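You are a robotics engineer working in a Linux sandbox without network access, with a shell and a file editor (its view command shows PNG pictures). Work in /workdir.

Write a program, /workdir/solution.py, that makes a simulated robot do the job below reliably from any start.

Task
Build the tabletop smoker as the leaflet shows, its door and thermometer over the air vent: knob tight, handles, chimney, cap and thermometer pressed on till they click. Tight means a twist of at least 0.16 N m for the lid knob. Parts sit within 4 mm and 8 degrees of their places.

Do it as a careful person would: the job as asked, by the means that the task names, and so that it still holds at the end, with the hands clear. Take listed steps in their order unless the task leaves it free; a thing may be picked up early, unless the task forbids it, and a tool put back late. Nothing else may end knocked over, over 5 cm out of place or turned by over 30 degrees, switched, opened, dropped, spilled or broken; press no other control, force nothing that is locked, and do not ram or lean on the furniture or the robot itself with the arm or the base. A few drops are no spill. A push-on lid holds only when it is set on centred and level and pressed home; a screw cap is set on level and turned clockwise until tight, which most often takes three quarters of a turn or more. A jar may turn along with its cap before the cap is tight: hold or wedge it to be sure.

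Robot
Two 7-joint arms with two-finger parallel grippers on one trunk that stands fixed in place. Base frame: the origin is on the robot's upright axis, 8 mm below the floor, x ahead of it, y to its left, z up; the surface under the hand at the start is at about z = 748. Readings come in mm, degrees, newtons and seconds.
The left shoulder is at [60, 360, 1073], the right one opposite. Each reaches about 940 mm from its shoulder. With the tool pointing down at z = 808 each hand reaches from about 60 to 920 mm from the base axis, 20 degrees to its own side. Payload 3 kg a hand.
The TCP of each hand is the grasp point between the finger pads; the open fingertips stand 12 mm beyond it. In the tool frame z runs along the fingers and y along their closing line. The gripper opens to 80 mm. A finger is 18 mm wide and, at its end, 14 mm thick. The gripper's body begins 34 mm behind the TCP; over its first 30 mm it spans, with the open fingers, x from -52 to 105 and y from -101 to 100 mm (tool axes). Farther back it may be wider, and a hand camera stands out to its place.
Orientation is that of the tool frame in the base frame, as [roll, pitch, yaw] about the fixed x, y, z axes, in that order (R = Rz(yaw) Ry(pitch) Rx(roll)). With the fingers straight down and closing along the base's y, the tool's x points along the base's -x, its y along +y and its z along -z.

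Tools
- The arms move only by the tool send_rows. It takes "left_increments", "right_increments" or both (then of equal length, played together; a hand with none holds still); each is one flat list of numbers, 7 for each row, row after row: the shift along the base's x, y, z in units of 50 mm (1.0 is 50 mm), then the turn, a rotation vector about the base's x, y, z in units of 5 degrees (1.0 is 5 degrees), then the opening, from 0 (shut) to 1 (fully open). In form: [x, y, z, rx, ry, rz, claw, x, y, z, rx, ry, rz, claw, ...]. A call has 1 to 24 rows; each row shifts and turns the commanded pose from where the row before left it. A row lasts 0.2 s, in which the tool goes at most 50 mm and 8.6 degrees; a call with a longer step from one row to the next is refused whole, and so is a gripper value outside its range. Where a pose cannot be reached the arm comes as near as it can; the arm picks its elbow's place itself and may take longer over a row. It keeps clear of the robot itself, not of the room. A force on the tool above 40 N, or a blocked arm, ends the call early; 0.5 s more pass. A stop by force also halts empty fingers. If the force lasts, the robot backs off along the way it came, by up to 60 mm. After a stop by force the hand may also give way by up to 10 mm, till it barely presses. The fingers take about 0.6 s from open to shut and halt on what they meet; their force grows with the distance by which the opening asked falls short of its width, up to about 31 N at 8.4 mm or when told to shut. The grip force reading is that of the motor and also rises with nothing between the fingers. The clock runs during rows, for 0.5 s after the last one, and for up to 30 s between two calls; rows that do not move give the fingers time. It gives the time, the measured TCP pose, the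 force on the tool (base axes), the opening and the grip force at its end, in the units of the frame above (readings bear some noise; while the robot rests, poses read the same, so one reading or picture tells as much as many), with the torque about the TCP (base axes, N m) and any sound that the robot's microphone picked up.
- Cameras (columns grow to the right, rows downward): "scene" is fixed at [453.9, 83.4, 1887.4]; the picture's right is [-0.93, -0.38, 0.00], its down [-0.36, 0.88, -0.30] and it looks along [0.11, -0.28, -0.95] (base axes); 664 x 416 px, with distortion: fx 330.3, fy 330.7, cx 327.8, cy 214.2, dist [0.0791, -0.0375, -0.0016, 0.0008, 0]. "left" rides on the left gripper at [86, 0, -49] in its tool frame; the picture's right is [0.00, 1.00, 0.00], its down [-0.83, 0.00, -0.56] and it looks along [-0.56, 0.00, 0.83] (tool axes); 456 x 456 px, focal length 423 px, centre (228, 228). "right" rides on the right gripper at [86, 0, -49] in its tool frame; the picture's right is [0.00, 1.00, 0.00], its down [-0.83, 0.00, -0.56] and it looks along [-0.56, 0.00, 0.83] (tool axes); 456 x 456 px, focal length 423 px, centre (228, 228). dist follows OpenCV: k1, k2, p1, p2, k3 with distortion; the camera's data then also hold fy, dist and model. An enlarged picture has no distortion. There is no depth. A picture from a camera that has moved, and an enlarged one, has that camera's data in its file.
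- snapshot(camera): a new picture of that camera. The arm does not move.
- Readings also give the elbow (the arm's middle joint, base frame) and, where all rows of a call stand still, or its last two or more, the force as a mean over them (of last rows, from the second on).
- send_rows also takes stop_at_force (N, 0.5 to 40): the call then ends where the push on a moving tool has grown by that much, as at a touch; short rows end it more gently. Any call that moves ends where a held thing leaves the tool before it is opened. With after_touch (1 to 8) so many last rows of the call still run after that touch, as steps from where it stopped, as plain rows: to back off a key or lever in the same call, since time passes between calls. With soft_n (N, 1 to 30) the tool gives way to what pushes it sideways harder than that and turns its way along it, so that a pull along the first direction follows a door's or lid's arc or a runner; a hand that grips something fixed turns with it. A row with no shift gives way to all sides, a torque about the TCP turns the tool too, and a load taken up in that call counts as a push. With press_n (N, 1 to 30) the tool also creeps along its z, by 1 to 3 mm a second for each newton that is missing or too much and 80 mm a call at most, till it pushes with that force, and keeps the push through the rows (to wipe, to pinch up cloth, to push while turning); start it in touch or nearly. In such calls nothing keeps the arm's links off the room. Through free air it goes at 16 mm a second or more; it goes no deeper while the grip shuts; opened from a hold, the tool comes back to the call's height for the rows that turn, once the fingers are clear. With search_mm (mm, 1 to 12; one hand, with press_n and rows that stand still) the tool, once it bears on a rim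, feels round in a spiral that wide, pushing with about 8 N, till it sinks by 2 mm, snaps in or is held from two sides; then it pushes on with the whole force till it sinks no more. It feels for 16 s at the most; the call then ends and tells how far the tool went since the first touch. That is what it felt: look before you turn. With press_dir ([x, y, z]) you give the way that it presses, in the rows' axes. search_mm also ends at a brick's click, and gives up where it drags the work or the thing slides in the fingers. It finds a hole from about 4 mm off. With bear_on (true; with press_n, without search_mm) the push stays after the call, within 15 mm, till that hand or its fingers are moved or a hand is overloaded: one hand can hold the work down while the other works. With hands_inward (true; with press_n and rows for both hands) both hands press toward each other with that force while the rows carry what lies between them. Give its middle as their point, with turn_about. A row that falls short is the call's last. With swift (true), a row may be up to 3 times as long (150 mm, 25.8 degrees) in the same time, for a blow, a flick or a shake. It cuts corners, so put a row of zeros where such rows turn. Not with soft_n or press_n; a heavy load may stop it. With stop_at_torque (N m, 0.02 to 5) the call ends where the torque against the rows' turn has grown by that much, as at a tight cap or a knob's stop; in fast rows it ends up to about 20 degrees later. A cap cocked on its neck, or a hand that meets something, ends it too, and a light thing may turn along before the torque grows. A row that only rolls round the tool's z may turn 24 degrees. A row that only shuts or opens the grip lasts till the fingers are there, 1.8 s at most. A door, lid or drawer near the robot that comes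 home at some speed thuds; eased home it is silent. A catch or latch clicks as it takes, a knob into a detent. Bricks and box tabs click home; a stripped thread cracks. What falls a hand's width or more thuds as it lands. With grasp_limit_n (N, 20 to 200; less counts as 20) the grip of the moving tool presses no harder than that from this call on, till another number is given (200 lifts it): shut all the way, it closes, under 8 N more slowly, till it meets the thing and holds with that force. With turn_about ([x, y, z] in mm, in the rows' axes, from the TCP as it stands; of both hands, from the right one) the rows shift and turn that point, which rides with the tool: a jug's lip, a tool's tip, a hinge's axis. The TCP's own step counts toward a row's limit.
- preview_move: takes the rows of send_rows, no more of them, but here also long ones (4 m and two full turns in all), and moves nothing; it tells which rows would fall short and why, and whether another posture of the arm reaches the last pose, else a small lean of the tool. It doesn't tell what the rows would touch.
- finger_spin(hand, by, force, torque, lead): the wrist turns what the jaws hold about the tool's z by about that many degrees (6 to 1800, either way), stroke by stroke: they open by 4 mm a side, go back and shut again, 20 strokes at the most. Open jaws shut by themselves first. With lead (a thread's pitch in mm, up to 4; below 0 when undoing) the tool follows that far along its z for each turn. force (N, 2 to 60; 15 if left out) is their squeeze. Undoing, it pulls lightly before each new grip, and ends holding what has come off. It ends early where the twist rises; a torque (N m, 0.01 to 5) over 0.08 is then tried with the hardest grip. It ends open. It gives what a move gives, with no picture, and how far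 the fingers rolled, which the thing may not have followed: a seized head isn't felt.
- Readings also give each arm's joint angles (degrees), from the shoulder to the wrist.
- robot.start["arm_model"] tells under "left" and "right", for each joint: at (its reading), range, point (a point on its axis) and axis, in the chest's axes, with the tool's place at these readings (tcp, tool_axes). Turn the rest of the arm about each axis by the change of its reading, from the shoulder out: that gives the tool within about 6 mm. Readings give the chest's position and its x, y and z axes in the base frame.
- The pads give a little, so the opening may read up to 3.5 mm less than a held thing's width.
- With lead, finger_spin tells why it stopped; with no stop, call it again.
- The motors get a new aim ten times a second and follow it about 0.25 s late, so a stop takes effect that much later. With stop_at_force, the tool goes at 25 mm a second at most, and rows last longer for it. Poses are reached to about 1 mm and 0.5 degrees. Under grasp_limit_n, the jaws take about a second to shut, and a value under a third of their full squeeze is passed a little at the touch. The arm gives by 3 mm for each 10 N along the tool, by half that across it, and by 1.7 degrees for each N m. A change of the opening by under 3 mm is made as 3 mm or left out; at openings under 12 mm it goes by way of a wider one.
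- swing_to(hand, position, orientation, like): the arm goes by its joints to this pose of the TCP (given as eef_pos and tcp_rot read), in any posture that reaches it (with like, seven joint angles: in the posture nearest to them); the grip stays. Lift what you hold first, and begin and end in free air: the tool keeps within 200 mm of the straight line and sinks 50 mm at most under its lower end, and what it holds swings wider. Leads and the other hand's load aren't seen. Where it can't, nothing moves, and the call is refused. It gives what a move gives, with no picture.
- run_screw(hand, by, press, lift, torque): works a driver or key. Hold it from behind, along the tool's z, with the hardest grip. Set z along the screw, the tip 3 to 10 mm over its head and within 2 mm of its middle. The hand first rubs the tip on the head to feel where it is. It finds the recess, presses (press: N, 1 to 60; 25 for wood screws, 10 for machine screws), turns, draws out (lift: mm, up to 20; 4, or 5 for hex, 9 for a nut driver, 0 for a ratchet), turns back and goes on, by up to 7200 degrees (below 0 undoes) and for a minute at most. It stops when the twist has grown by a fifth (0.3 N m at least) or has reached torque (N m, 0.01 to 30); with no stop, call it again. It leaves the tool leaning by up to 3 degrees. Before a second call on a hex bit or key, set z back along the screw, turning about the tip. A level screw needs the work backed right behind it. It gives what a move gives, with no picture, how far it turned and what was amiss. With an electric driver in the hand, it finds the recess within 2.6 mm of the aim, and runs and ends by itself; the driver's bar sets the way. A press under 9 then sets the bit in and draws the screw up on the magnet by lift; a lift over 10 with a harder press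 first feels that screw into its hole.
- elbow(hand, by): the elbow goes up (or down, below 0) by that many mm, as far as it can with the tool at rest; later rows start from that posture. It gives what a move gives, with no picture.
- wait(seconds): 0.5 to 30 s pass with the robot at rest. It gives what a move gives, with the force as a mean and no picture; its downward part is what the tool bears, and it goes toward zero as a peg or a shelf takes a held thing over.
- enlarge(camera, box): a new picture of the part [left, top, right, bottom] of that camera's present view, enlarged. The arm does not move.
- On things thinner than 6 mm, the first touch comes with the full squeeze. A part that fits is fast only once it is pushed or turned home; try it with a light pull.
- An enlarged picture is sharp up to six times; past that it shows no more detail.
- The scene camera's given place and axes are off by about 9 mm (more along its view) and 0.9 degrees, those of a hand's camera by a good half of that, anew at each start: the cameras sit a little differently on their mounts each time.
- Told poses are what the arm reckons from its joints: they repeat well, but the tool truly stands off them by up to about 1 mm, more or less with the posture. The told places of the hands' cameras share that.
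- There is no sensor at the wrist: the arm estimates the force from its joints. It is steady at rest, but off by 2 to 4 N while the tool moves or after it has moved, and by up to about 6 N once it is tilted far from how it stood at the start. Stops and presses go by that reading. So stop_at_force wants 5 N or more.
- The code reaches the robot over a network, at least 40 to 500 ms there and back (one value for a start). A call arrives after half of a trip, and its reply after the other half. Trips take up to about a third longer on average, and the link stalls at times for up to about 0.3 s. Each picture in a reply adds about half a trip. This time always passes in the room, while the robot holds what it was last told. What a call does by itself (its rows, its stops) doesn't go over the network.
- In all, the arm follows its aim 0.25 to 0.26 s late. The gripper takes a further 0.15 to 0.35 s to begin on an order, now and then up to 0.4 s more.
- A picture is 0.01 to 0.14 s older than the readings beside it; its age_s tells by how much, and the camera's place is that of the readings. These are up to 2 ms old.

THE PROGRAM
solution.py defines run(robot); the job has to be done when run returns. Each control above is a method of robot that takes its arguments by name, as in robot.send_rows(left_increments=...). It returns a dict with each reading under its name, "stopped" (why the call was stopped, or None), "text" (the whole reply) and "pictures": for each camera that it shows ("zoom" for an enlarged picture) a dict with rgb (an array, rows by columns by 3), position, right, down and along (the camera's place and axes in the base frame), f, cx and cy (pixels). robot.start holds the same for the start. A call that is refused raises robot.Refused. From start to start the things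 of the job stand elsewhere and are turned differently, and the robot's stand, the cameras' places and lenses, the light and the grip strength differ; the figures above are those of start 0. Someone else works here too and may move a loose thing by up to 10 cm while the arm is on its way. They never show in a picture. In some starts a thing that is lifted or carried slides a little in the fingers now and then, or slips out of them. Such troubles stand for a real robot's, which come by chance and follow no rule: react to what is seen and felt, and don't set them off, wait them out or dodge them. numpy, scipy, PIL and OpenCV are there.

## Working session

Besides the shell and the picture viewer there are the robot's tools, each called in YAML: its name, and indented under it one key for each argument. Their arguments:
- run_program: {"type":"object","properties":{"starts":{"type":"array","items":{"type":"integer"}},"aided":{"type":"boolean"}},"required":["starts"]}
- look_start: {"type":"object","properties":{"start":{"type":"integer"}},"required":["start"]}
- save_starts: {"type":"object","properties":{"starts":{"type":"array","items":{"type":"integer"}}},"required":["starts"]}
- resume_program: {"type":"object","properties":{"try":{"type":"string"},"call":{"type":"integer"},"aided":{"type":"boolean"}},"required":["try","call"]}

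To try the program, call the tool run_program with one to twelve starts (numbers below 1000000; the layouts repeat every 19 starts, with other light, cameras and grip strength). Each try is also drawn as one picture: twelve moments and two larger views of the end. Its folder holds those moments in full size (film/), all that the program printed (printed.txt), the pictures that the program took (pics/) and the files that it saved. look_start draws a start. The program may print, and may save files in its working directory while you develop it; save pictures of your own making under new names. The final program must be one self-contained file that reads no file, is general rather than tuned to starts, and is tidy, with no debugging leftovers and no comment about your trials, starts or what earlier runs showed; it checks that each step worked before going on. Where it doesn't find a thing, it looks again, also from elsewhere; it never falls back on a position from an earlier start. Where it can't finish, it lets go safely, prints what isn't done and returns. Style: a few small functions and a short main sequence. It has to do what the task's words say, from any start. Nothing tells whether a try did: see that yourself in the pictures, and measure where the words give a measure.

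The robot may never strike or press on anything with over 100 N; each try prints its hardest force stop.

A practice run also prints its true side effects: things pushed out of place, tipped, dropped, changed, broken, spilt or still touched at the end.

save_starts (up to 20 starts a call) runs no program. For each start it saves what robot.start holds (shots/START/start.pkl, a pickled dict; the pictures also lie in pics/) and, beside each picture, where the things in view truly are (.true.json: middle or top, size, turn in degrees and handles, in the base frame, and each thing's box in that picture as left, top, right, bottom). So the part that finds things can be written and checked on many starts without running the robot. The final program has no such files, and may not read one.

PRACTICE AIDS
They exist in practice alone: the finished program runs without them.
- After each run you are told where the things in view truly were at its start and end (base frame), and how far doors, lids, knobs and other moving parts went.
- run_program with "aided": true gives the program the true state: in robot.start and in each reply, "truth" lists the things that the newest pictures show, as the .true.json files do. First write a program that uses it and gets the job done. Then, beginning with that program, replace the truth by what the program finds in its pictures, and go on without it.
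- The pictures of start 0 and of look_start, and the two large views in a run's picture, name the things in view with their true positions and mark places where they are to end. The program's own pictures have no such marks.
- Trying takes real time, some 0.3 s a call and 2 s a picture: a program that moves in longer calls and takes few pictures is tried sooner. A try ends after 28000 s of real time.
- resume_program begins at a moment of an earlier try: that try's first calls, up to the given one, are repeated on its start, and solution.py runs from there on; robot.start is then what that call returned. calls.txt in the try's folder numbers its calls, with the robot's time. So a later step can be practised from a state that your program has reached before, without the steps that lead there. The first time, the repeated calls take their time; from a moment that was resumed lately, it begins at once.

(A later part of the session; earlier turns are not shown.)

```bash
cd /workdir && cat src/d_arm.py src/e_parts.py
```

```text
# ---------------------------------------------------------------- moving

DOWN = frame(pitch=180)
DOWNWARD = [0, 0, -1]
NEAREST, FARTHEST = 232, 717  # from the shoulder to the wrist
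MOST_SPIN = 148  # of the hand, either way from the middle of its range


def tool_pose(position, yaw, tilt=0):
    """Fingers down, and leaning by the tilt away from the camera, which looks along the yaw."""
    return frame(*position, pitch=-tilt, yaw=yaw) @ DOWN


def heading(tool):
    return yaw_of(tool @ DOWN)


def lean(tool):
    return np.degrees(np.arccos(np.clip(-tool[..., 2, 2], -1, 1)))


def raised(pose, height):
    return frame(z=height) @ pose


class Arm:
    """One arm with its latest readings."""

    def __init__(self, robot, name):
        self.robot, self.name, self.side = robot, name, 1 if name == "left" else -1
        self.shoulder = np.array([60, 360 * self.side, 1073])
        self.sounds, self.camera = "", robot.start["pictures"][name]
        self.note(robot.start)
        self.opening = min(self.width, 80)
        self.lens = Lens(inv(self.pose) @ camera_pose(self.camera), np.eye(4))
        self.home = tool_pose([390, 590 * self.side, 1200], 35 * self.side)

    def note(self, reply):
        self.pose = frame(*reply[self.name + "_eef_pos"], *reply[self.name + "_tcp_rot"])
        self.width, self.joints = reply[self.name + "_width"], reply[self.name + "_joint angles"]
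        self.push = reply[self.name + "_ft_force"][2]
        self.sounds += "".join(line for line in reply["text"].splitlines(True) if line.startswith("heard"))
        return reply["stopped"]

    def shoot(self, body=None):
        """Takes a picture, enlarged around a body if there is room for that."""
        self.note(self.robot.wait(seconds=0.5))
        if body:
            centre = np.array([self.camera["cx"], self.camera["cy"]])
            x, y, z = apply(inv(self.pose @ self.lens.mount @ self.lens.error), body.middle)
            half = max(40, (body.shape.radius + 25) * self.camera["f"] / z)
            if half < 0.85 * centre.min():
                middle = (centre + np.array([x, y]) * self.camera["f"] / z).clip(half, 2 * centre - half)
                reply = self.robot.enlarge(camera=self.name, box=np.r_[middle - half, middle + half].round().tolist())
                return Shot(reply["pictures"]["zoom"], self.lens, self.width)
        return Shot(self.robot.snapshot(camera=self.name)["pictures"][self.name], self.lens, self.width)

    def send(self, steps, **options):
        """Plays steps of a shift and a turn each. Gives why they were stopped, if they were."""
        rows = [[*step[:3] / 50, *step[3:] / 5, self.opening / 80] for step in steps]
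        for first in range(0, len(rows), 24):
            increments = {self.name + "_increments": np.ravel(rows[first:first + 24]).tolist()}
            stopped = self.note(self.robot.send_rows(**increments, **options))
            if stopped:
                return stopped
        return None

    def follow(self, *poses, pace=45, **options):
        """Goes through the poses, at most by the pace in a row."""
        steps = []
        for before, after in zip((self.pose, *poses), poses):
            step = np.r_[after[:3, 3] - before[:3, 3], turn_of(after @ inv(before))]
            count = int(max(norm(step[:3]) / pace, norm(step[3:]) / 8.4)) + 1
            steps += [step / count] * count
        return self.send(steps, **options)

    def move(self, *poses, **options):
        stopped = self.follow(*poses, **options)
        if stopped:
            raise Trouble(f"the {self.name} hand was stopped: {stopped}")

    def aim(self, pose):
        """Takes out what is left of the way to a pose near by."""
        for _ in range(3):
            if norm(self.pose[:3, 3] - pose[:3, 3]) < 0.4 and norm(turn_of(inv(self.pose) @ pose)) < 0.4:
                break
            self.move(pose, pace=10)

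    def stay(self, rows, **options):
        return self.send(np.zeros((rows, 6)), **options)

    def jaws(self, opening):
        if opening != self.opening:
            self.opening = opening
            self.stay(3)

    def wrist(self, pose):
        """From the shoulder to the middle of the wrist."""
        axis = pose[:3, 2]
        flange = pose[:3, 3] - 207 * axis - self.shoulder
        outward = flange * [1, 1, 0]
        outward -= (outward @ axis) * axis
        return flange - 88 * outward / norm(outward)

    def bearing(self, point):
        return np.degrees(np.arctan2(point[1] - self.shoulder[1], point[0] - self.shoulder[0]))

    def spin(self, pose):
        return wrap(heading(pose) - self.bearing(pose[:3, 3]) + 45 * self.side)

    def polar(self, pose):
        """Radius, bearing, height, spin and lean of a pose, seen from the shoulder."""
        x, y, z = pose[:3, 3] - self.shoulder
        lean = turn_of(frame(yaw=-heading(pose)) @ pose @ DOWN)
        return np.r_[np.hypot(x, y), self.bearing(pose[:3, 3]), z, self.spin(pose), lean]

    def from_polar(self, polar):
        """That pose, or the nearest to it within reach."""
        radius, bearing, z, spin = polar[:4]
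        pose = frame(*self.shoulder, yaw=bearing) @ frame(radius, 0, z, yaw=spin - 45 * self.side)
        pose[:3, :3] = pose[:3, :3] @ Rotation.from_rotvec(polar[4:], degrees=True).as_matrix() @ DOWN[:3, :3]
        wrist = self.wrist(pose)
        out = norm(wrist[:2])
        allowed = np.clip(out, *np.sqrt((np.square([NEAREST, FARTHEST]) - wrist[2] ** 2).clip(0)))
        pose[:2, 3] += wrist[:2] * (allowed / out - 1)
        return pose

    def strain(self, pose):
        """How awkward a pose is for the arm: infinite if out of reach."""
        stretch, spin = norm(self.wrist(pose)), abs(self.spin(pose))
        if not NEAREST < stretch < FARTHEST or spin > MOST_SPIN:
            return np.inf
        return max(0, stretch - 690, 270 - stretch) / 4 + (spin / 90) ** 2

    def bodies(self, pose, opening):
        """The fingers, the hand and the forearm at a pose."""
        wrist = self.wrist(pose)
        forearm = frame(*self.shoulder + wrist, yaw=np.degrees(np.arctan2(wrist[1], wrist[0])))
        return [Body(finger_shape(round(opening)), pose), Body(WRIST, pose), Body(FOREARM, forearm)]

    def shadow(self, pose):
        """Points along the whole arm at a pose, as seen from above."""
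        corners = np.array([self.shoulder, self.shoulder + self.wrist(pose), pose[:3, 3] - 207 * pose[:3, 2], pose[:3, 3]])
        return np.linspace(corners[:-1, :2], corners[1:, :2], 12).reshape(-1, 2)

    def leg(self, start, end):
        change = abs(end - start)
        count = int(max(norm(change[:3] * [1, 12, 1]) / 40,
                        (abs((end - start)[[1, 3]].sum()) + norm(change[4:])) / 8)) + 1
        return [self.from_polar(polar) for polar in np.linspace(start, end, count + 1)]

    def travel(self, goal, obstacles, load=None):
        """Goes up, across and down to the goal, no higher than is needed to clear everything."""
        def is_clear(pose):
            carried = [Body(load.shape, pose @ load.pose)] if load else []
            return clearance(self.bodies(pose, max(self.width, self.opening)) + carried, obstacles, 25) >= 25

        start, end = self.polar(self.pose), self.polar(goal)
        for height in np.arange(max(start[2], end[2]), max(start[2], end[2], 130) + 25, 25):
            over = [np.r_[polar[:2], height, polar[3:]] for polar in (start, end)]
            if all(is_clear(pose) for pose in self.leg(*over)):
                break
        corners = [start, *over, end]
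        poses = [pose for a, b in zip(corners, corners[1:]) for pose in self.leg(a, b)[1:]]
        self.move(*poses, pace=30 if load else 48)

    def park(self, obstacles):
        """Leaves the table to the other arm and straightens the elbow."""
        if norm(self.pose[:3, 3] - self.home[:3, 3]) > 20:
            self.travel(self.home, obstacles)
        if abs(self.joints[2]) > 20:
            orientation = Rotation.from_matrix(self.home[:3, :3]).as_euler("xyz", degrees=True)
            with contextlib.suppress(self.robot.Refused):
                self.note(self.robot.swing_to(hand=self.name, position=self.home[:3, 3].tolist(),
                                              orientation=orientation.tolist(), like=[-35, -29, 0, 128, 0, 80, 0]))


# ---------------------------------------------------------------- the leaflet

@dataclass(eq=False)
class Grip:
    """Where the middle of the pads goes on a part; they close along that frame's y."""
    at: np.ndarray
    width: float
    opening: float  # to take it
    release: float  # to let go of it
    cost: float = 0
    firm: bool = True  # enough to seat the part


@dataclass(eq=False)
class Part:
    name: str
    shape: Shape
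    host: str  # the part that takes it
    seat: np.ndarray  # its place in the host's frame
    depth: float  # of its way in, from the seat's mouth
    symmetry: int  # the turn after which it is the same again
    grips: list
    fastening: str = "loose"
    tumbles: tuple = ()  # the tilts at which a small part comes to rest after a fall

    @property
    def headroom(self):
        """The height over its seat at which it is clear of its host."""
        return SHAPES[self.host].bounds.high[2] - self.seat[2, 3] + 12

    def stances(self, step):
        """The poses in which it can rest on a level top, turned by so many degrees from one to the next."""
        depth, width, _ = self.shape.bounds.high
        for tilt in self.tumbles or (0,):
            pose = frame(roll=tilt) @ frame(yaw=90 * (width > 2 * depth)) @ frame(*-self.shape.middle)
            pose = raised(pose, -apply(pose, self.shape.wire)[:, 2].min())
            yield from around(*range(0, 360 if tilt % 180 else self.symmetry, step)) @ pose


ROUND = 15


def centre_grips(z, width, cost=0):
    return [Grip(frame(x, 0, z), width, width + 16, width + 12, cost + 4 * abs(x)) for x in (0, 4)]


DOOR_GRIPS = [Grip(frame(x, 0, z), 24, 38, 32, cost) for x, z, cost in ((-8, 63, 0), (-8, 66, 3), (-10.5, 61, 20))]
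DOOR_GRIPS += [Grip(frame(-8.5, 0, 42), 60, 74, 70, cost=40, firm=False)]
HANDLE_GRIPS = [Grip(frame(x, 0, z), 16, 28, 20, cost) for x, z, cost in ((27, 27, 0), (31, 26, 1), (30, 29.5, 4))]
HANDLE_GRIPS += [Grip(frame(0, *at, yaw=90), 69, 80, 77, cost=25) for at in ((0, 25), (3, 22), (6, 22), (7, 27), (0, 16))]
HANDLE_GRIPS += [Grip(frame(x, 6, 22, roll=90), 16, 32, 28, cost=abs(x)) for x in (-34, -25, 25, 34)]
HANDLE_GRIPS += [Grip(frame(30, 0, 16), 16, 32, 28, cost=25, firm=False)]
KNOB_GRIPS = centre_grips(25, 30) + centre_grips(20, 30, cost=20)
KNOB_GRIPS += [Grip(frame(x, 0, 28), 30, 46, 42, cost=6 * x, firm=False) for x in (10, 12.5, 15)]
CHIMNEY_GRIPS = centre_grips(49, 27.5) + [Grip(frame(z=30, roll=90), 60, 78, 74)]
CHIMNEY_GRIPS += [Grip(frame(x, 0, 11), 27.5, 44, 40, firm=False) for x in (0, 4)]
PARTS = [
    Part("basket", BASKET, "bowl", frame(z=40), 8, ROUND, [Grip(frame(0, 48.5, 36), 3, 22, 18)]),
    Part("chunk", CHUNK, "basket", frame(z=3), 20, ROUND,
         [Grip(frame(z=32), 36.5, 52, 44), Grip(frame(z=18, roll=90), 36, 52, 48)], tumbles=(0, 90)),
    Part("barrel", BARREL, "bowl", frame(z=88), 12, 360,
         [Grip(at @ frame(0, 88.5, 123), 3, 20, 18) for at in around(*range(0, 360, 10))]),
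    Part("door", DOOR, "barrel", frame(-97, 0, 24), 47, 180, DOOR_GRIPS, tumbles=(90,)),
    Part("left handle", HANDLE, "barrel", frame(0, 113, 92.5), 13, 180, HANDLE_GRIPS, "push", (90, 115, 180)),
    Part("right handle", HANDLE, "barrel", frame(0, -113, 92.5), 13, 180, HANDLE_GRIPS, "push", (90, 115, 180)),
    Part("pan", PAN, "barrel", frame(z=39), 45, ROUND,
         [Grip(frame(z=z), 18, 36, 30, cost) for z, cost in ((61, 0), (65, 5))]),
    Part("grate", GRATE, "barrel", frame(z=112), 20, 180,
         [Grip(frame(z=18, yaw=90), 4, 22, 18), Grip(frame(z=19), 34, 48, 44, cost=6)]),
    Part("lid", LID, "barrel", frame(z=124), 8, 360,
         [Grip(at @ frame(z=70), 6, 22, 18) for at in around(*range(0, 180, 15))]),
    Part("knob", KNOB, "lid", frame(z=56), 14, ROUND, KNOB_GRIPS, "screw", (0, 71, 100, 180)),
    Part("chimney", CHIMNEY, "lid", frame(45, 0, 56), 12, ROUND, CHIMNEY_GRIPS, "press", (0, 90)),
    Part("cap", CAP, "chimney", frame(z=50), 10, ROUND, centre_grips(18, 38) + centre_grips(12, 38, cost=20),
         "press", (0, 51, 90, 153)),
    Part("thermometer", THERMOMETER, "lid", frame(-46, 0, 28), 40, ROUND,
         centre_grips(48, 36) + centre_grips(38.5, 36, cost=20) + [Grip(frame(z=14), 3.6, 22, 18, cost=20)],
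         "press", (68, 90, 180))]

# What there is to find at first: the shape, the turns to try for one that isn't round, and what it holds.
LAYOUT = {
    "barrel": (BARREL, None, {}), "bowl": (BOWL, None, {}), "lid": (LID, None, {}),
    "pan": (PAN, [0], {}), "grate": (GRATE, None, {}), "basket": (BASKET, [0], {}),
    "stand": (STAND, range(-56, 57, 8), {"thermometer": (0, 105, 10), "chimney": (0, 45, 10),
                                         "cap": (0, -12, 10), "door": (0, -88, 10)}),
    "rest": (REST, range(-90, 90, 15), {"left handle": (0, 25, 7), "right handle": (0, -25, 7)}),
    "chunk": (CHUNK, [0], {}), "knob": (KNOB, [0], {})}
SHAPES = {"bowl": BOWL} | {part.name: part.shape for part in PARTS}
CLICKING = [part for part in PARTS if part.fastening in ("push", "press")]
```

```bash
cd /workdir && cat src/f_bench.py
```

```text
# ---------------------------------------------------------------- knowing where things are

# The left hand's x, y, z, yaw and tilt for a look over the table; the right hand mirrors them.
SURVEY = [(400, 620, 1200, 10, -14), (420, 320, 1200, 0, -4), (450, 80, 1200, -10, -14), (700, 250, 1180, 80, -10),
          (480, 520, 1200, 90, -14), (640, 360, 1130, 0, -20), (720, 420, 1180, -90, -2), (620, 300, 1150, -180, -25)]
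LOOKING = 44  # the opening at which a hand's camera sees both fingers whole
SURE = 0.2  # the score from which a thing counts as seen
TALLEST = 130  # of the loose things
ARMS_APART = 240
TABLE_MIDDLE, TABLE_SPAN = frame(650, -100), [400, 800]


def cheapest(options, surcharge):
    """The best of (cost, option) pairs after a surcharge, which is only worked out where it can matter."""
    least, choice = np.inf, None
    for cost, option in sorted(options, key=lambda entry: entry[0]):
        if cost >= least:
            break
        cost += surcharge(option)
        if cost < least:
            least, choice = cost, option
    return least, choice


class Bench:
    """The arms, and what is known of the things on the table."""

    def __init__(self, robot):
        self.arms = [Arm(robot, name) for name in ("left", "right")]
        self.table, self.things, self.carriers, self.arm = 740, {}, {}, self.arms[0]
        for name, (shape, _, riders) in LAYOUT.items():
            self.things[name] = Body(shape, TABLE_MIDDLE)
            self.things |= {rider: Body(SHAPES[rider], TABLE_MIDDLE @ frame(*at)) for rider, at in riders.items()}
            self.carriers |= dict.fromkeys(riders, name)
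        self.lost, self.shifts = set(self.things), itertools.cycle((0, 50, -25, 25))
        self.first_shots = []  # of the table before anything was touched
        self.places = []  # on the table: where parts stood at first, and between neighbours
        self.failures = []  # the tool's poses in which work on the present part came to nothing

    def heard(self, sound):
        return sum(arm.sounds.count(sound) for arm in self.arms)

    @property
    def clicks(self):
        return self.heard("snap") - self.heard("pop")

    def distrust(self, tool):
        """What a pose costs for being like others that came to nothing."""
        return sum(5 for failed in self.failures if norm(turn_of(inv(failed) @ tool)) < 30)

    def partner(self, arm):
        return self.arms[arm is self.arms[0]]

    def others(self, *names):
        known = [body for name, body in self.things.items() if name not in (*names, *self.lost)]
        return known + [Body(TABLE, frame(z=self.table))]

    def skyline(self, *names):
        """What a travelling hand keeps clear of, also if something on the table has been moved."""
        return self.others(*names) + [Body(TABLE, frame(z=self.table + TALLEST))]

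    def stack(self, name):
        """The thing and all that it carries."""
        return [name] + [top for rider, carrier in self.carriers.items() if carrier == name for top in self.stack(rider)]

    def put(self, name, pose):
        sunk = self.table - apply(pose, self.things[name].shape.wire)[:, 2].min()
        motion = raised(pose, max(0, sunk - 1)) @ inv(self.things[name].pose)
        for moved in self.stack(name):
            self.things[moved].pose = motion @ self.things[moved].pose
            self.lost.discard(moved)

    def seat(self, part):
        return self.things[part.host].pose @ part.seat

    def is_seated(self, part):
        miss = inv(self.seat(part)) @ self.things[part.name].pose
        return (max(norm(miss[:3, 3]), norm(miss[:3, 2] - [0, 0, 1]) * part.shape.radius) < 3.8
                and (part.symmetry == ROUND or abs(wrap(yaw_of(miss), part.symmetry)) < 4))

    def use(self, arm):
        for other in self.arms:
            if other is not arm or abs(arm.joints[2]) > 40:
                other.park(self.skyline())
        self.arm = arm

    def overview(self):
        """Shots of the whole table, each time from somewhat other places."""
        shots, shift = [], next(self.shifts)
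        for arm in (self.arm, self.partner(self.arm)):
            self.use(arm)
            arm.opening = LOOKING
            for x, y, z, yaw, tilt in SURVEY:
                arm.travel(tool_pose([x + shift, (y + shift) * arm.side, z], yaw * arm.side, tilt), self.skyline())
                shots.append(arm.shoot())
        return shots

    def survey(self):
        shots, lenses = self.overview(), [arm.lens for arm in self.arms]
        self.table = align_lenses(shots, lenses, self.table)
        for name in LAYOUT:
            self.find(name, shots)
        self.table, self.first_shots = fit_lenses(shots, lenses, self.others()[:-1], self.table), shots
        self.note_places()
        for shot in shots:
            shot.maps.clear()

    def note_places(self):
        feet = [self.things[part.name].pose[:3, 3] for part in PARTS
                if part.fastening == "loose" and part.name in LAYOUT.keys() - self.lost]
        self.places = [frame(*(a + b) / 2) for a, b in itertools.combinations_with_replacement(feet, 2) if norm(a - b) < 300]

    def stands_apart(self, body):
        return all(norm((body.pose - other.pose)[:2, 3]) > 0.8 * sum(b.shape.bounds.high[:2].min() for b in (body, other))
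                   for other in self.others()[:-1])

    def has_room(self, body):
        """Whether the body is neither sunk into something known nor the same as it."""
        core = Body(Shape(Box(1, 1, 1)), frame(*body.middle))
        return all(clearance([body, core], [other], 0) > -3.5
                   and (other.shape is not body.shape or norm(body.middle - other.middle) > 10)
                   for other in self.others()[:-1])

    def way_out(self, body):
        """The shift along the table after which the smoker does not stand out over the body."""
        smoker = np.vstack([other.wire for other in map(self.things.get, self.stack("bowl"))])
        away = (body.middle - self.things["bowl"].middle)[:2]
        for shift in np.outer(range(0, 100, 10), away / norm(away)):
            if body.wire[:, 2].min() > self.table + 20 or cdist(body.wire[:, :2] + shift, smoker[:, :2]).min() > 8:
                break
        return frame(*shift)

    def stops(self, part):
        """The poses in which there is room to set the part down."""
        bodies = (Body(part.shape, place @ stance) for place in self.places for stance in part.stances(45))
        bodies = (Body(part.shape, self.way_out(body) @ body.pose) for body in bodies)
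        return [body.pose for body in bodies if clearance([body], self.others(part.name)[:-1], 8) >= 8]

    def spots(self, name):
        """Places all over the table, four of them next to where the thing was."""
        places = self.things[name].middle[:2] + grid(200, 800, 1600)[:, :2, 3] + 100
        return [frame(*place, self.table) for place in places if all(abs(place - TABLE_MIDDLE[:2, 3]) < TABLE_SPAN)]

    def standing(self, name, shots):
        """The score and body for a thing, with what it carries, that stands anywhere on the table."""
        (shape, turns, _), back, others = LAYOUT[name], inv(self.things[name].pose), self.others()
        whole = Shape(*(solid for body in map(self.things.get, self.stack(name))
                        for solid in body.shape.solids_at(back @ body.pose)))
        poses = [spot @ turn for spot in self.spots(name) for turn in around(*turns or [0])]
        for mark, body in ranked(search(whole if turns else whole.drawing(False), poses, shots, STANDING, others)):
            if self.stands_apart(Body(shape, body.pose)) and (name != "knob" or brownness(body, shots, others) > 0.83):
                body = body if turns else turned_to_fit(Body(whole, body.pose), shots, others)
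                return [(mark, brass_ahead(body, shots, others) if shape is LID else body)]
        return []

    def fallen(self, part, shots):
        """Scores and bodies for a part where it was, in its seat, and lying where nothing like it lay at first."""
        others = self.others()
        poses = [raised(spot @ stance, 3) for spot in self.spots(part.name) if part.tumbles for stance in part.stances(15)]
        found = [(mark - max(0, score(body, self.first_shots, others)), body)
                 for mark, body in search(part.shape, poses, shots, FALLEN, others) if self.has_room(body)]
        for pose, favour in ((self.things[part.name].pose, 1.15), (self.seat(part), 1.05)):
            mark, body = match(Body(part.shape, pose), shots, FALLEN, others)
            found.append((favour * mark, body))
        return [(mark, Body(part.shape, levelled(body.pose)) if part.symmetry == ROUND else body) for mark, body in found]

    def find(self, name, shots, part=None):
        """Searches for a thing and, if it is a part that has been handled, in every way in which it may lie."""
        self.carriers.pop(name, None)
        self.lost.update(self.stack(name))
        found = (self.standing(name, shots) if name in LAYOUT else []) + (self.fallen(part, shots) if part else [])
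        for mark, body in ranked(found)[:1]:
            if mark > SURE:
                self.put(name, body.pose)

    def is_gone(self, name, shots):
        body, others = self.things[name], self.others(name)
        in_view = sum(len(shot.outline(body, others)[0]) for shot in shots) > 150
        return in_view and scan(body, shots, grid(1, 4, 4), others)[0] < 0.7 * SURE

    def review(self, name):
        """Looks all around a thing and over the table, and searches for whatever is not in its place."""
        shots = []
        with contextlib.suppress(Trouble):
            while len(shots) < 4 and name not in self.lost:
                shots.append(self.point(self.arm, name, heading(self.arm.pose) + 90, 400, -10).shoot())
        shots += self.overview()
        for other in LAYOUT:
            if other not in (name, *self.carriers) and (other in self.lost or self.is_gone(other, shots)):
                self.find(other, shots)
        self.find(name, shots, next((part for part in PARTS if part.name == name), None))
        if name in self.lost:
            raise Trouble(f"the {name} is nowhere to be seen", name)

    def point(self, arm, name, yaw, distance, tilt, period=360):
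        """Gives the arm's camera a clear view of a thing, from about that side and distance."""
        body, partner = self.things[name], self.partner(arm)
        others = self.others(name) + partner.bodies(partner.pose, partner.width)[:2]
        points, options = body.wire[::3], []
        for turn, lean, farther in itertools.product(range(-180, 180, 15), (0, -10, 10, -25), (0, -50, 60, 130)):
            pose = tool_pose(body.middle, yaw + turn, tilt + lean)
            pose = pose @ frame(*-apply(arm.lens.mount, np.array([0, 0, distance + farther])))
            options.append((arm.strain(pose) + (wrap(turn, period) / 20) ** 2 + abs(lean) / 5 + abs(farther) / 30, pose))

        def hindrance(pose):
            if (cdist(arm.shadow(pose), partner.shadow(partner.pose)).min() < ARMS_APART
                    or clearance(arm.bodies(pose, 80), self.skyline(), 25) < 25):
                return np.inf
            eye = (pose @ arm.lens.mount)[:3, 3]
            return 20 * np.any([other.hides(points, eye) for other in others], axis=0).mean()

        pose = cheapest(options, hindrance)[1]
        if pose is None:
            raise Trouble(f"the {arm.name} hand finds no view of the {name}")
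        arm.opening = 80
        arm.travel(pose, self.skyline())
        return arm

    def locate(self, name, shots, slack=STANDING):
        """Fits a thing anew near its known place."""
        body, others = self.things[name], self.others(name)
        mark, body = match(body, shots, slack, others)
        if name in LAYOUT and not LAYOUT[name][1]:
            body = turned_to_fit(body, shots, others, span=2 * slack[5])
            fit(body, shots, slack, others)
        if min(mark / 1.3, score(body, shots[-1:], others)) < SURE / 2:
            raise Trouble(f"the {name} is not where it was expected", name)
        self.put(name, body.pose)

    def inspect(self, name, yaw, tilt=0):
        shot = self.point(self.arm, name, yaw, 310, tilt).shoot(self.things[name])
        self.locate(name, [shot])
        return shot

    def face(self, name, spun=False):
        """Inspects a thing from the smoker's front; one that may have spun is tried at every turn."""
        shot = self.inspect(name, yaw_of(self.things["bowl"].pose) - 15 * self.arm.side, 5)
        if spun:
            self.put(name, turned_to_fit(self.things[name], [shot], self.others(name)).pose)
            self.locate(name, [shot])
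        return shot


# ---------------------------------------------------------------- choosing a grasp

BACK = frame(z=-35)  # from a grasp to where the open fingers are clear of the part
MOST_LEAN = 55


@dataclass
class Way:
    """One way to hold a part where it rests."""
    tool: np.ndarray
    seated: bool
    effort: float
    risk: Callable  # worked out only where it can matter


@dataclass
class Grasp:
    arm: Arm
    grip: Grip
    hold: np.ndarray  # the tool's pose in the part's frame
    goal: np.ndarray  # the part's pose in its host's frame
    seated: bool  # whether that is in a seat or on the table
    final: bool  # whether it is to stay there


def risk(arm, pose, opening, width, body, obstacles):
    """The cost of how narrowly the hand gets to a body with open fingers, and up with shut ones."""
    approach = [pose, pose @ frame(z=-12)] + [raised(pose @ BACK, height) for height in (0, 45, 90, 135)]
    empty = [arm.bodies(step, opening) for step in approach]
    full = [arm.bodies(raised(pose, height), width) for height in (12, 30, 60, 105, 150)]
    fingers, hand = 4, 15
    for ways, near in ((empty, obstacles + [body]), (full, obstacles)):
        fingers = clearance([way[0] for way in ways], obstacles, fingers)
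        hand = clearance([body for way in ways for body in way[1:]], near, hand) if fingers > 0.8 else 0
        if hand < 2.5 or clearance([empty[0][0]], [body], 1) < 0.8:
            return np.inf
    return 8 / fingers + 60 / hand - 6


def is_blind(bench, part, seat, camera):
    """Whether the host hides the part's foot from a camera that rises with it to the seat's mouth."""
    foot, eye = (raised(pose, part.depth + 5)[:3, 3] for pose in (seat, camera))
    return bench.things[part.host].hides(foot[None], eye)[0]


def ways_to_hold(bench, part, pose, seated=False):
    """Lists the ways for each arm, grip and angle of the hand."""
    ways, body, others = collections.defaultdict(list), Body(part.shape, pose), bench.others(part.name)
    grips = [grip for grip in part.grips if grip.firm or not seated]
    for grip, flip, tilt in itertools.product(grips, (0, 180), range(-180, 180, 6)):
        tools = pose @ around(*range(0, 360, part.symmetry)) @ grip.at @ tool_pose([0, 0, 0], flip, tilt) @ frame(z=-3)
        tools = tools[(lean(tools) < MOST_LEAN) & (abs(tools[:, 2, 1]) < 0.24)]
        for shape in (finger_shape(grip.release), WRIST):
            tools = tools[(tools[:, 2, :3] @ shape.wire.T).min(1) + tools[:, 2, 3] > bench.table]
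        for arm, tool in itertools.product(bench.arms, tools):
            effort = max(arm.strain(tool), arm.strain(raised(tool, part.headroom if seated else 35)))
            if effort < np.inf:
                effort += grip.cost / 2 + lean(tool) / 9 + (lean(tool) / 42) ** 4 + bench.distrust(tool)
                effort += 12 * (seated and is_blind(bench, part, pose, tool @ arm.lens.mount))
                danger = functools.partial(risk, arm, tool, grip.release if seated else grip.opening, grip.width, body, others)
                ways[arm, grip, flip, tilt].append(Way(tool, seated, effort, functools.cache(danger)))
    return ways


def best_way(ways):
    return cheapest([(way.effort, way) for way in ways], lambda way: way.risk())


def link(takes, puts):
    """The least cost of moving a part in one grasp, and the arm, grip and angle for it."""
    efforts = {key: sum(min(way.effort for way in ways[key]) for ways in (takes, puts)) for key in takes if key in puts}
    return cheapest([(effort, key) for key, effort in efforts.items()],
                    lambda key: best_way(takes[key])[0] + best_way(puts[key])[0] - efforts[key])


def by_way_of(stops, puts):
    """The ways to put a part down at any of the stops, each with the cost of going on from there."""
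    merged = collections.defaultdict(list)
    for stop in stops:
        onward = link(stop, puts)[0]
        for key, ways in stop.items() if onward < np.inf else ():
            merged[key] += [replace(way, effort=way.effort + onward) for way in ways]
    return merged


def ways_to_pause(bench, part):
    """Lists the ways to hold the part at each stop: on the table, or loosely in the seat of a twin that comes later."""
    twins = [other for other in PARTS[PARTS.index(part) + 1:] if other.shape is part.shape]
    return ([ways_to_hold(bench, part, pose) for pose in bench.stops(part)]
            + [ways_to_hold(bench, part, raised(bench.seat(twin), 5), seated=True) for twin in twins])


def choose_grasp(bench, part):
    """The grasp that best takes the part to its seat, or else to a stop on the way there."""
    pose, host, stops = bench.things[part.name].pose, bench.things[part.host].pose, []
    takes, puts = ways_to_hold(bench, part, pose), ways_to_hold(bench, part, bench.seat(part), seated=True)
    if best_way(itertools.chain(*takes.values()))[1] is None:
        raise Trouble(f"no hand can take the {part.name} where it is")
    for _ in range(4):
        key = link(takes, puts)[1]
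        if key:
            hold, put = inv(pose) @ best_way(takes[key])[1].tool, best_way(puts[key])[1]
            return Grasp(*key[:2], hold, inv(host) @ put.tool @ inv(hold), put.seated, final=not stops)
        stops = stops or ways_to_pause(bench, part)
        puts = by_way_of(stops, puts)
    raise Trouble(f"no hand can bring the {part.name} to its seat")
```

```bash
cd /workdir && cat src/g_steps.py
```

```text
# ---------------------------------------------------------------- bringing a part to its seat

NUDGES = [np.eye(4)] + [about(at, frame(radius)) for radius in (1.3, 2.6) for at in around(0, 120, 240, 60, 180, 300)]


def feel(arm, goal, pace=2.5):
    """Goes toward the goal till the hand meets something. Gives the way that is left."""
    left = np.inf
    while True:
        stopped = arm.follow(goal, pace=pace, stop_at_force=6)
        before, left = left, norm(goal[:3, 3] - arm.pose[:3, 3])
        if not stopped or left < 4 or left > before - 1.5:
            return left


def reach(arm, goal):
    """Goes to a goal that should be free."""
    if feel(arm, goal, pace=4.5) > 4:
        raise Trouble(f"something is in the way of the {arm.name} hand")
    arm.aim(goal)


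def descend(bench, pose, *held, load=None):
    """Travels over the loose things and feels its way down between them."""
    bench.arm.travel(raised(pose, max(0, bench.table + TALLEST + 20 - pose[2, 3])), bench.skyline(*held), load)
    reach(bench.arm, pose)


def is_holding(grasp):
    return grasp.arm.opening == 0 and abs(grasp.arm.width - grasp.grip.width) < min(4, 0.75 * grasp.grip.width)


def let_go(arm, opening):
    if arm.push > 6:
        arm.stay(4, press_n=2, press_dir=DOWNWARD)
    arm.jaws(opening)
    arm.move(arm.pose @ BACK, pace=8)


def take(bench, part, grasp):
    arm, body = grasp.arm, bench.things[part.name]
    side_view = bench.inspect(part.name, heading(body.pose @ grasp.hold) - 60 * arm.side)
    arm.opening = grasp.grip.opening
    descend(bench, body.pose @ grasp.hold @ BACK)
    bench.locate(part.name, [side_view, arm.shoot()], LEANING if part.shape.radius < 50 else STANDING)
    arm.aim(body.pose @ grasp.hold @ BACK)
    reach(arm, body.pose @ grasp.hold)
    arm.jaws(0)
    if not is_holding(grasp):
        raise Trouble(f"the fingers did not close on the {part.name}")
    shift = bench.way_out(body)
    bench.put(part.name, shift @ body.pose)
    arm.move(raised(shift @ arm.pose, 5), raised(shift @ arm.pose, 35), pace=7)


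def line_up(bench, part, grasp, host_view):
    """Finds, with both hands' cameras, how the part lies between the pads and where its host is."""
    arm, watcher = grasp.arm, bench.partner(grasp.arm)
    body, host, own = bench.things[part.name], bench.things[part.host], arm.shoot()
    body.pose = arm.pose @ inv(grasp.hold)
    across, anchor = watcher.shoot(body), watcher.shoot(host)
    for shot in (across, anchor):
        shot.blockers += arm.bodies(arm.pose, arm.width)[:2]
    if host_view:
        fit(host, [host_view, own], STANDING, bench.others(part.host))
    else:
        bench.locate(part.host, [own, anchor], PUSHED)
    if bench.is_gone(part.host, [anchor]):
        raise Trouble(f"the {part.host} is not where it was expected", part.host)
    seen = match(host, [anchor], SHIFTED, bench.others(part.host))[1]
    across.told = frame(*host.middle - seen.middle) @ across.told
    body.pose = match(body, [own, across], HELD, bench.others(part.name), arm.pose @ frame(z=3))[1].pose
    grasp.hold = inv(body.pose) @ arm.pose


def insert(bench, part, grasp, host_view):
    def over(height, nudge=np.eye(4)):
        return nudge @ raised(bench.things[part.host].pose @ grasp.goal @ grasp.hold, height)

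    arm = grasp.arm
    arm.travel(over(part.headroom), bench.skyline(part.name), Body(part.shape, inv(grasp.hold)))
    bench.put(part.name, arm.pose @ inv(grasp.hold))
    bench.point(bench.partner(arm), part.name, heading(arm.pose) + 90, 400, 30, period=180)
    for count, nudge in enumerate(NUDGES):
        if count in (0, 1, 7):
            reach(arm, over(part.headroom))
            line_up(bench, part, grasp, None if count else host_view)  # a miss may have pushed the host
            arm.aim(over(part.headroom))
        reach(arm, over(part.depth + 5, nudge))
        feel(arm, over(-2, nudge))
        height = arm.pose[2, 3] - over(0)[2, 3]
        if height < (3 if part.fastening == "loose" else max(part.depth / 2, part.depth - 10)):
            return bench.put(part.name, bench.things[part.host].pose @ grasp.goal)
    raise Trouble(f"the {part.name} does not go into its seat")


def set_down(bench, part, grasp, pose):
    bench.partner(grasp.arm).park(bench.skyline())
    descend(bench, raised(pose @ grasp.hold, 50), part.name, load=Body(part.shape, inv(grasp.hold)))
    feel(grasp.arm, raised(pose @ grasp.hold, -2))
    bench.put(part.name, pose)


@contextlib.contextmanager
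def holding(bench, part, grasp):
    """Has the part in the hand for a while; after a trouble it is set back where it was."""
    origin = None
    try:
        take(bench, part, grasp)
        origin = bench.things[part.name].pose
        yield
    except Trouble:
        bench.failures.append(grasp.arm.pose)
        if origin is not None and is_holding(grasp):
            set_down(bench, part, grasp, origin)
        raise
    finally:
        let_go(grasp.arm, np.clip(grasp.arm.width + 4, grasp.grip.release, 80))
        bench.partner(grasp.arm).park(bench.skyline())


def bring(bench, part):
    """Sets the part into its seat."""
    grasp = choose_grasp(bench, part)
    bench.use(grasp.arm)
    host_view = grasp.seated and bench.face(part.host)
    with holding(bench, part, grasp):
        if grasp.seated:
            insert(bench, part, grasp, host_view)
        else:
            set_down(bench, part, grasp, bench.things[part.host].pose @ grasp.goal)
        if grasp.final and part.fastening == "press":
            press(bench, (12, 18, 24, 24), CLICKING.index(part) + 1)
    if not grasp.final:
        raise Trouble(f"the {part.name} had to be set down for another grasp")
    bench.put(part.name, bench.seat(part))


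# ---------------------------------------------------------------- fastening

def press(bench, forces, clicks):
    """Presses down ever harder till so many parts have clicked."""
    for force in forces:
        if bench.clicks < clicks:
            bench.arm.stay(8, press_n=force, press_dir=DOWNWARD)


def push_on(bench, part, clicks):
    """Presses on the middle of the part's top with shut fingers, or with their lower edge if they lean."""
    body, others, top = Body(part.shape, bench.seat(part)), bench.others(part.name), part.shape.bounds.high[2]
    poses = [body.pose @ tool_pose([0, 0, top + 3], yaw, tilt) @ frame(x=-7.5 * np.sign(tilt), z=-12)
             for yaw in range(0, 360, 90) for tilt in range(-24, 25, 6)]
    options = [(arm.strain(raised(pose, 30)) + lean(pose) / 3 + 5 * (arm is not bench.arm) + bench.distrust(pose),
                (arm, pose)) for arm in bench.arms for pose in poses]
    choice = cheapest(options, lambda option: risk(*option, 0, 0, body, others))[1]
    if choice is not None:
        arm, pose = choice
        bench.use(arm)
        arm.opening = 0
        descend(bench, raised(pose, 30))
        feel(arm, raised(pose, -4), pace=1.5)
        press(bench, (12, 18, 24, 30, 30, 30), clicks)
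        let_go(arm, 0)
        bench.failures += [pose] * (bench.clicks < clicks)


def click_home(bench, part):
    """Makes sure that this part has clicked, and that none before it has popped out."""
    clicks = CLICKING.index(part) + 1
    for other in reversed(CLICKING[:clicks]):
        if bench.clicks < clicks and (other is part or bench.heard("pop")):
            push_on(bench, other, clicks)
    if bench.clicks < clicks:
        if part.shape is CHIMNEY:  # its ends look alike, but only one of them clicks
            bench.put(part.name, bench.seat(part) @ about(frame(*CHIMNEY.middle), frame(roll=180)))
        raise Trouble(f"the {part.name} did not click")


def widest_stroke(bench):
    """The arm that can turn the knob farthest in one grip, and its poses from first to last."""
    head, options = apply(bench.things["lid"].pose, np.array([0, 0, 84])), []
    for arm, tilt in itertools.product(bench.arms, (0, 3, 6, 10)):
        middle = arm.bearing(head) - 45 * arm.side
        poses = [tool_pose(head, middle + spin, tilt) for spin in range(140, -141, -20)]
        for fine, run in itertools.groupby(poses, lambda pose: arm.strain(pose) < np.inf):
            run = list(run)
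            options.append((fine * len(run) / (3 + tilt), (arm, run)))
    return ranked(options)[0][1]


@contextlib.contextmanager
def hand_at(bench, arm, pose, opening):
    """Has the open hand around a fitted part for a while."""
    bench.use(arm)
    arm.opening = opening
    arm.travel(pose @ BACK, bench.skyline())
    try:
        reach(arm, pose)
        yield
    finally:
        let_go(arm, opening)


def close_on(arm, width):
    arm.jaws(0)
    if abs(arm.width - width) > 4:
        raise Trouble("the fingers did not close on what they are to turn")


def turn_knob(arm, poses):
    """One stroke, bearing down so that the lid stays. Gives its angle and whether the knob stopped it."""
    bear = dict(press_n=20, press_dir=DOWNWARD, bear_on=True)
    here, first = arm.polar(arm.pose), arm.polar(raised(poses[0], 6))  # over the lid's collars
    over = np.r_[first[:3], here[3], first[4:]]
    arm.move(arm.from_polar(over), pace=5)
    arm.jaws(50)
    arm.move(*arm.leg(over, first))
    arm.aim(poses[0])
    close_on(arm, 30)
    arm.stay(4, **bear)
    steps = np.tile([1] * 23 + [-1], 5)  # a call ends with the twist taken off, as the next one counts from there
    steps = steps[:np.argmax(steps.cumsum() > 7 * len(poses) - 7)]
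    stopped = arm.send(np.outer(steps, [0, 0, 0, 0, 0, -20 / 7]), stop_at_torque=0.35, **bear)
    arm.stay(4, press_n=2, press_dir=DOWNWARD)
    arm.jaws(37)
    return first[3] - arm.spin(arm.pose), "torque" in (stopped or "")


def tighten(bench):
    """Turns the knob till it holds against fresh grips, the more of them the sooner it stops."""
    bench.face("lid")
    (arm, poses), turned, stops = widest_stroke(bench), 0, 0
    with hand_at(bench, arm, poses[0], 50):
        while stops < (3 if turned > 3 * 360 else 5):
            if turned > 8 * 360:
                raise Trouble("the knob does not get tight")
            angle, held = turn_knob(arm, poses)
            turned, stops = turned + angle, held * (1 + stops * (angle < 25))


def turn_in_place(bench, name, grasped, lift, angle):
    """Turns a thing about its axis, by a part of the grasped shape that is fast on it."""
    def arc(way):
        return [about(bench.things[name].pose, frame(z=lift, yaw=yaw)) @ way.tool for yaw in np.linspace(0, angle, 12)]

    options = [(way.effort, (way, arm, grip)) for part in PARTS if part.shape is grasped
               for (arm, grip, *_), ways in ways_to_hold(bench, part, bench.seat(part), seated=True).items() for way in ways]
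    choice = cheapest(options, lambda option: option[0].risk() + max(map(option[1].strain, arc(option[0]))))[1]
    if choice is not None:
        way, arm, grip = choice
        with hand_at(bench, arm, way.tool, grip.release):
            close_on(arm, grip.width)
            arm.move(*arc(way), raised(arc(way)[-1], -lift), pace=1)
        bench.put(name, bench.things[name].pose @ frame(yaw=angle))


def square(bench, name, grasped, lift):
    """Makes sure that a thing's front is over the vent; it may have turned along with the knob."""
    for tolerance in (2.5, 2.5, 3, 4, 5):
        bench.face(name, spun=True)
        off = wrap(yaw_of(bench.things["bowl"].pose) - yaw_of(bench.things[name].pose))
        if abs(off) < tolerance:
            return
        turn_in_place(bench, name, grasped, lift, np.clip(off, -90, 90))
    raise Trouble(f"the {name}'s front does not stay over the vent")


# ---------------------------------------------------------------- the job

def check_seat(bench, part):
    shots, body = [bench.face(part.name, spun=part.shape is LID), bench.arm.shoot()], bench.things[part.name]
    upright = frame(*body.pose[:3, 3], yaw=yaw_of(body.pose))
    bench.locate(part.host, shots[1:], PUSHED)
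    bench.locate(part.name, shots[:1], COCKED)
    if not bench.is_seated(part):
        raise Trouble(f"the {part.name} does not sit right")
    bench.put(part.name, upright)


def fit_part(bench, part):
    if not bench.is_seated(part):
        bring(bench, part)
    bench.carriers[part.name] = part.host
    if part in CLICKING:
        click_home(bench, part)
    elif part.fastening == "screw":
        tighten(bench)
        square(bench, "barrel", HANDLE, lift=0)
        square(bench, "lid", KNOB, lift=3)
    else:
        check_seat(bench, part)


def install(bench, part):
    """Fits a part; after a trouble it looks around and tries again."""
    doubtful, bench.failures = {part.host, part.name} & bench.lost, []
    for _ in range(9):
        try:
            for name in doubtful:
                bench.review(name)
            return fit_part(bench, part)
        except Trouble as trouble:
            print(f"{part.name}: {trouble}")
            doubtful = {trouble.about or part.name}
    raise Trouble(f"the {part.name} could not be fitted")


def run(robot):
    bench, to_do = Bench(robot), list(PARTS)
    try:
        bench.survey()
        while to_do:
            install(bench, to_do[0])
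            to_do.pop(0)
        print("The smoker is built.")
    except (Trouble, robot.Refused) as trouble:
        print(f"Stopped: {trouble}. Not done: {', '.join(part.name for part in to_do)}.")
    for arm in (bench.partner(bench.arm), bench.arm):
        with contextlib.suppress(Trouble, robot.Refused):
            arm.park(bench.skyline())
```

View /workdir/runs/033_start131/film.png

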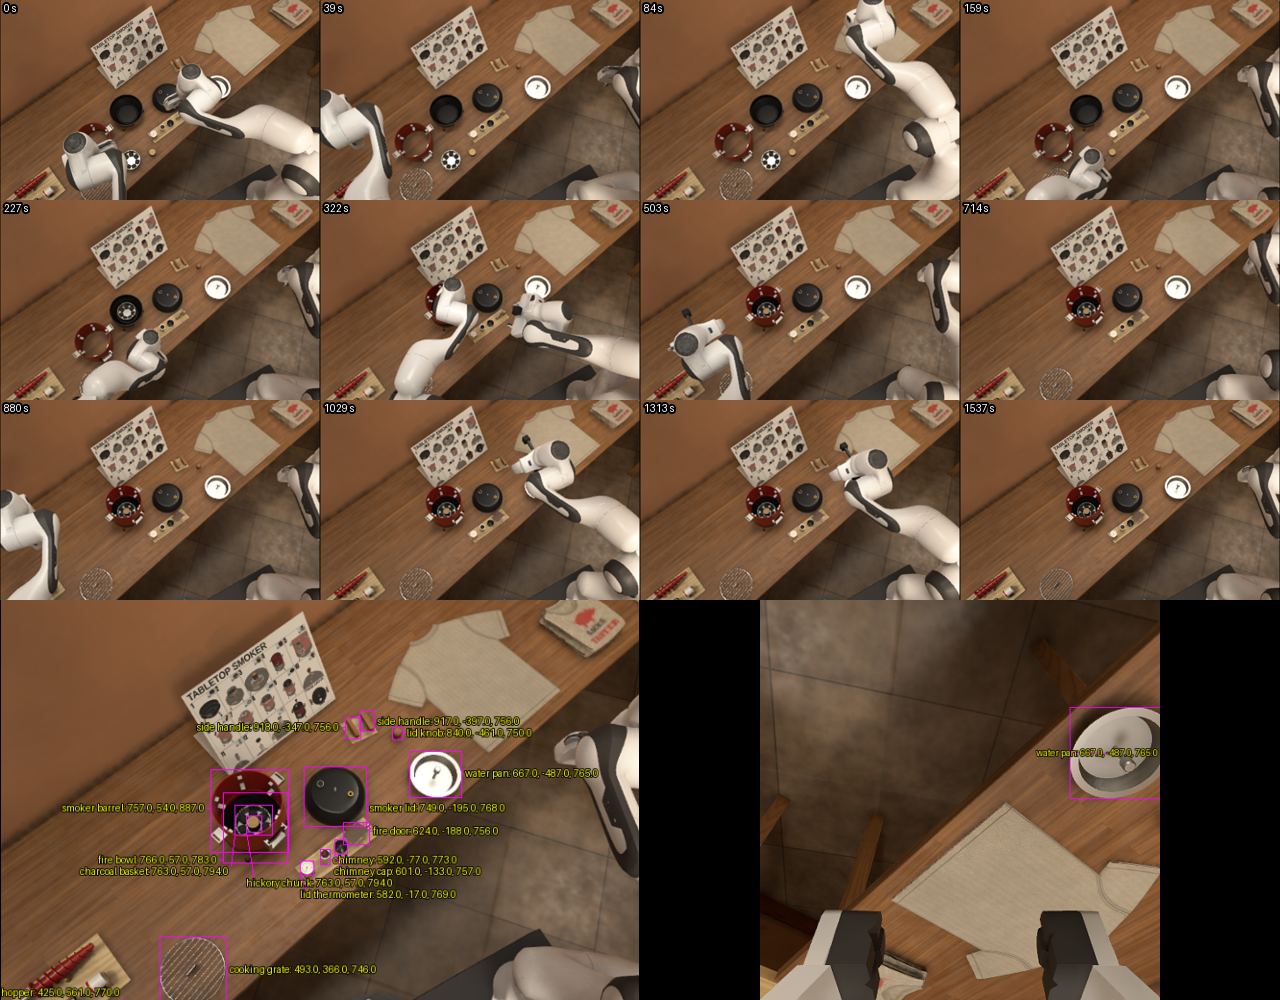

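```bash
cd /workdir && export OMP_NUM_THREADS=1 OPENBLAS_NUM_THREADS=1; cat rv.py | head -c 2500; cat ss.py | head -c 1500; cat sd.py | head -c 3500; grep -n "shot#\|shoot" runs/033_start131/out.txt | sed -n 1,5p | head -c 600; sed -n 210,225p runs/033_start131/calls.txt | cut -c1-200
```

```text
"""helpers to replay reviews"""
from vt import *
class Fake:
    Refused=Exception
    def __init__(s,n): s.start=pickle.load(open(f'/workdir/shots/{n%19}/start.pkl','rb'))
def reviews(D):
    R=[]
    for i,p in enumerate(D['shots']):
        if 'review' in p['tag']:
            if R and R[-1][-1]==i-1 and sum('overview' in D['shots'][j]['tag'] for j in R[-1])<16: R[-1].append(i)
            else: R.append([i])
    return R
def bench_at(run,D,i):
    b=Bench(Fake(int(run.split('start')[1]))); p=D['shots'][i]; part=p['tag'].split(':')[0]; st=D['states'][part]
    for k,(n,P) in D['states']['basket']['things'].items(): b.things[k].pose=P
    b.lost=set(); b.note_places(); b.table=p['table']; b.carriers=dict(st['carriers'])
    for k,(n,P) in list(st['things'].items())+list(p['things'].items()): b.things[k].pose=P
    b.lost=set(b.things)-set(p['things'])
    for a,(m,e) in zip(b.arms,st['lens']): a.lens.error=e
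    return b,next(q for q in PARTS if q.name==part)
def desc(b): return f"{b.middle.round()} t{180-lean(b.pose):.0f}"
if __name__=='__main__':
    run=sys.argv[1]; S,D=dev(run); R=reviews(D); print([(k,D['shots'][r[0]]['tag'].split(':')[0],len(r)) for k,r in enumerate(R)])
    old=[S[i] for i in range(16)]
    for k in eval(sys.argv[2]):
        b,p=bench_at(run,D,R[k][0]); shots=[S[i] for i in R[k]]; b.carriers.pop(p.name,None); b.lost.add(p.name); b.first_shots=old; t=time.time()
        f=(b.standing(p.name,shots) if p.name in LAYOUT else [])+b.fallen(p,shots)
        print(k,p.name,round(time.time()-t),[t['centre'] for s in shots for t in s.p['truth'] if t['name'] in FULL and t['name'].split()[-1]==p.name.split()[-1]][-2:])
        for m,body in ranked(f)[:7]: print('  ',round(m,2),'old',round(score(body,old,b.others()),2),desc(body))
        m,body=match(Body(p.shape,b.seat(p)),shots,FALLEN,b.others()); print('  seat',round(m,2),desc(body),{n:round(clearance([body],[o],0),1) for n,o in b.things.items() if n!=p.name and clearance([body],[o],0)<0})
"""ss.py "RUN:[shot idx];..." cols size : raw shots with known things drawn"""
from vt import *
ims=[]
for a in sys.argv[1].split(';'):
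    run,idx=a.split(':'); S,D=dev(run)
    for i in eval(idx):
        p=D['shots'][i]; print(i,p['tag'],p['cam'],p['call'])
        ims.append(draw(S[i],[Body(globals()[n],P) for n,P in p['things'].values()] if 'draw' in sys.argv else [],size=int(sys.argv[3]),crop=False,label=f"{run[9:]} s{i}"))
show(ims,int(sys.argv[2]))
"""sd.py cases [why]: planner on made-up drops near each part's origin"""
from t4 import *
STANDS=[*range(19),1007,1015,1018,32]; SMALL=[p for p in PARTS if p.tumbles]
def why(b,p,P,seated=False):
    W=ways_to_hold(b,p,P,seated); C=collections.Counter(); T=dict(b.things,table=b.others()[-1]); T[p.name]=Body(p.shape,P)
    L=[(key,w) for key in W for w in W[key]]
    for i in np.random.default_rng(0).permutation(len(L))[:150]:
        (arm,grip,_,_),w=L[i]; g=p.grips.index(grip)
        if w.risk()<np.inf: C[f'OK{arm.name[0]}{g}']+=1; continue
        H=arm.bodies(w.tool,grip.release if seated else grip.opening)
        bad=[f'{"FHA"[j]}:{n[-5:]}' for j,h in enumerate(H) for n,o in T.items() if clearance([h],[o],3)<(2.5 if j else .8)]
        C[bad[0] if bad else 'way']+=1
    return ' '.join(f'{k}={v}' for k,v in C.most_common(6))
def case(k):
    rng=np.random.default_rng(k); p=SMALL[k%8]
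    while True:
        n=STANDS[rng.integers(23)]; b=start_bench(n); W=b.things
        if p.name in W: break
    W.pop('leaflet',None); W.pop('leaflet2',None)
    for q in PARTS[:PARTS.index(p)]: W[q.name]=Body(q.shape,W[q.host].pose@q.seat); b.carriers[q.name]=q.host
    st=[s for s in p.stances(360)]
    while True:
        P=frame(*W[p.name].pose[:2,3]+rng.normal(0,60,2),b.table,yaw=rng.uniform(0,360))@st[rng.integers(len(st))]
        if clearance([Body(p.shape,P)],b.others(p.name)[:-1],1)>=1: break
    W[p.name].pose=P
    return n,b,p
if __name__=='__main__':
  for k in eval(sys.argv[1]):
    n,b,p=case(k); W=b.things; t=time.time(); P=W[p.name].pose; out=f"{k} s{n} {p.name[:5]} ({P[0,3]:.0f},{P[1,3]:.0f}) t{180-lean(P):.0f}:"
    try:
        for _ in range(4):
            g=choose_grasp(b,p); Q=W[p.host].pose@g.goal; out+=f" {g.arm.name[0]}{p.grips.index(g.grip)} {lean(W[p.name].pose@g.hold):.0f}/{lean(Q@g.hold):.0f}>{180-lean(Q):.0f}"; W[p.name].pose=levelled(Q) if p.symmetry==ROUND else Q
            if g.final: break
        else: out+=' NONE loop'
    except Trouble as x: out+=' NONE '+str(x).split()[3]+' '+why(b,p,W[p.name].pose)
    print(out,f'{time.time()-t:.0f}s',flush=True)
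210 383.2 s snapshot
211 384.2 s send_rows
212 385.0 s send_rows
213 385.8 s send_rows
214 388.0 s send_rows
215 389.6 s send_rows
216 391.4 s send_rows
217 392.8 s send_rows
218 394.3 s send_rows
219 395.9 s send_rows
220 400.6 s send_rows
221 401.9 s wait
222 401.9 s snapshot
223 405.6 s send_rows
224 406.6 s wait
225 406.7 s snapshot
```

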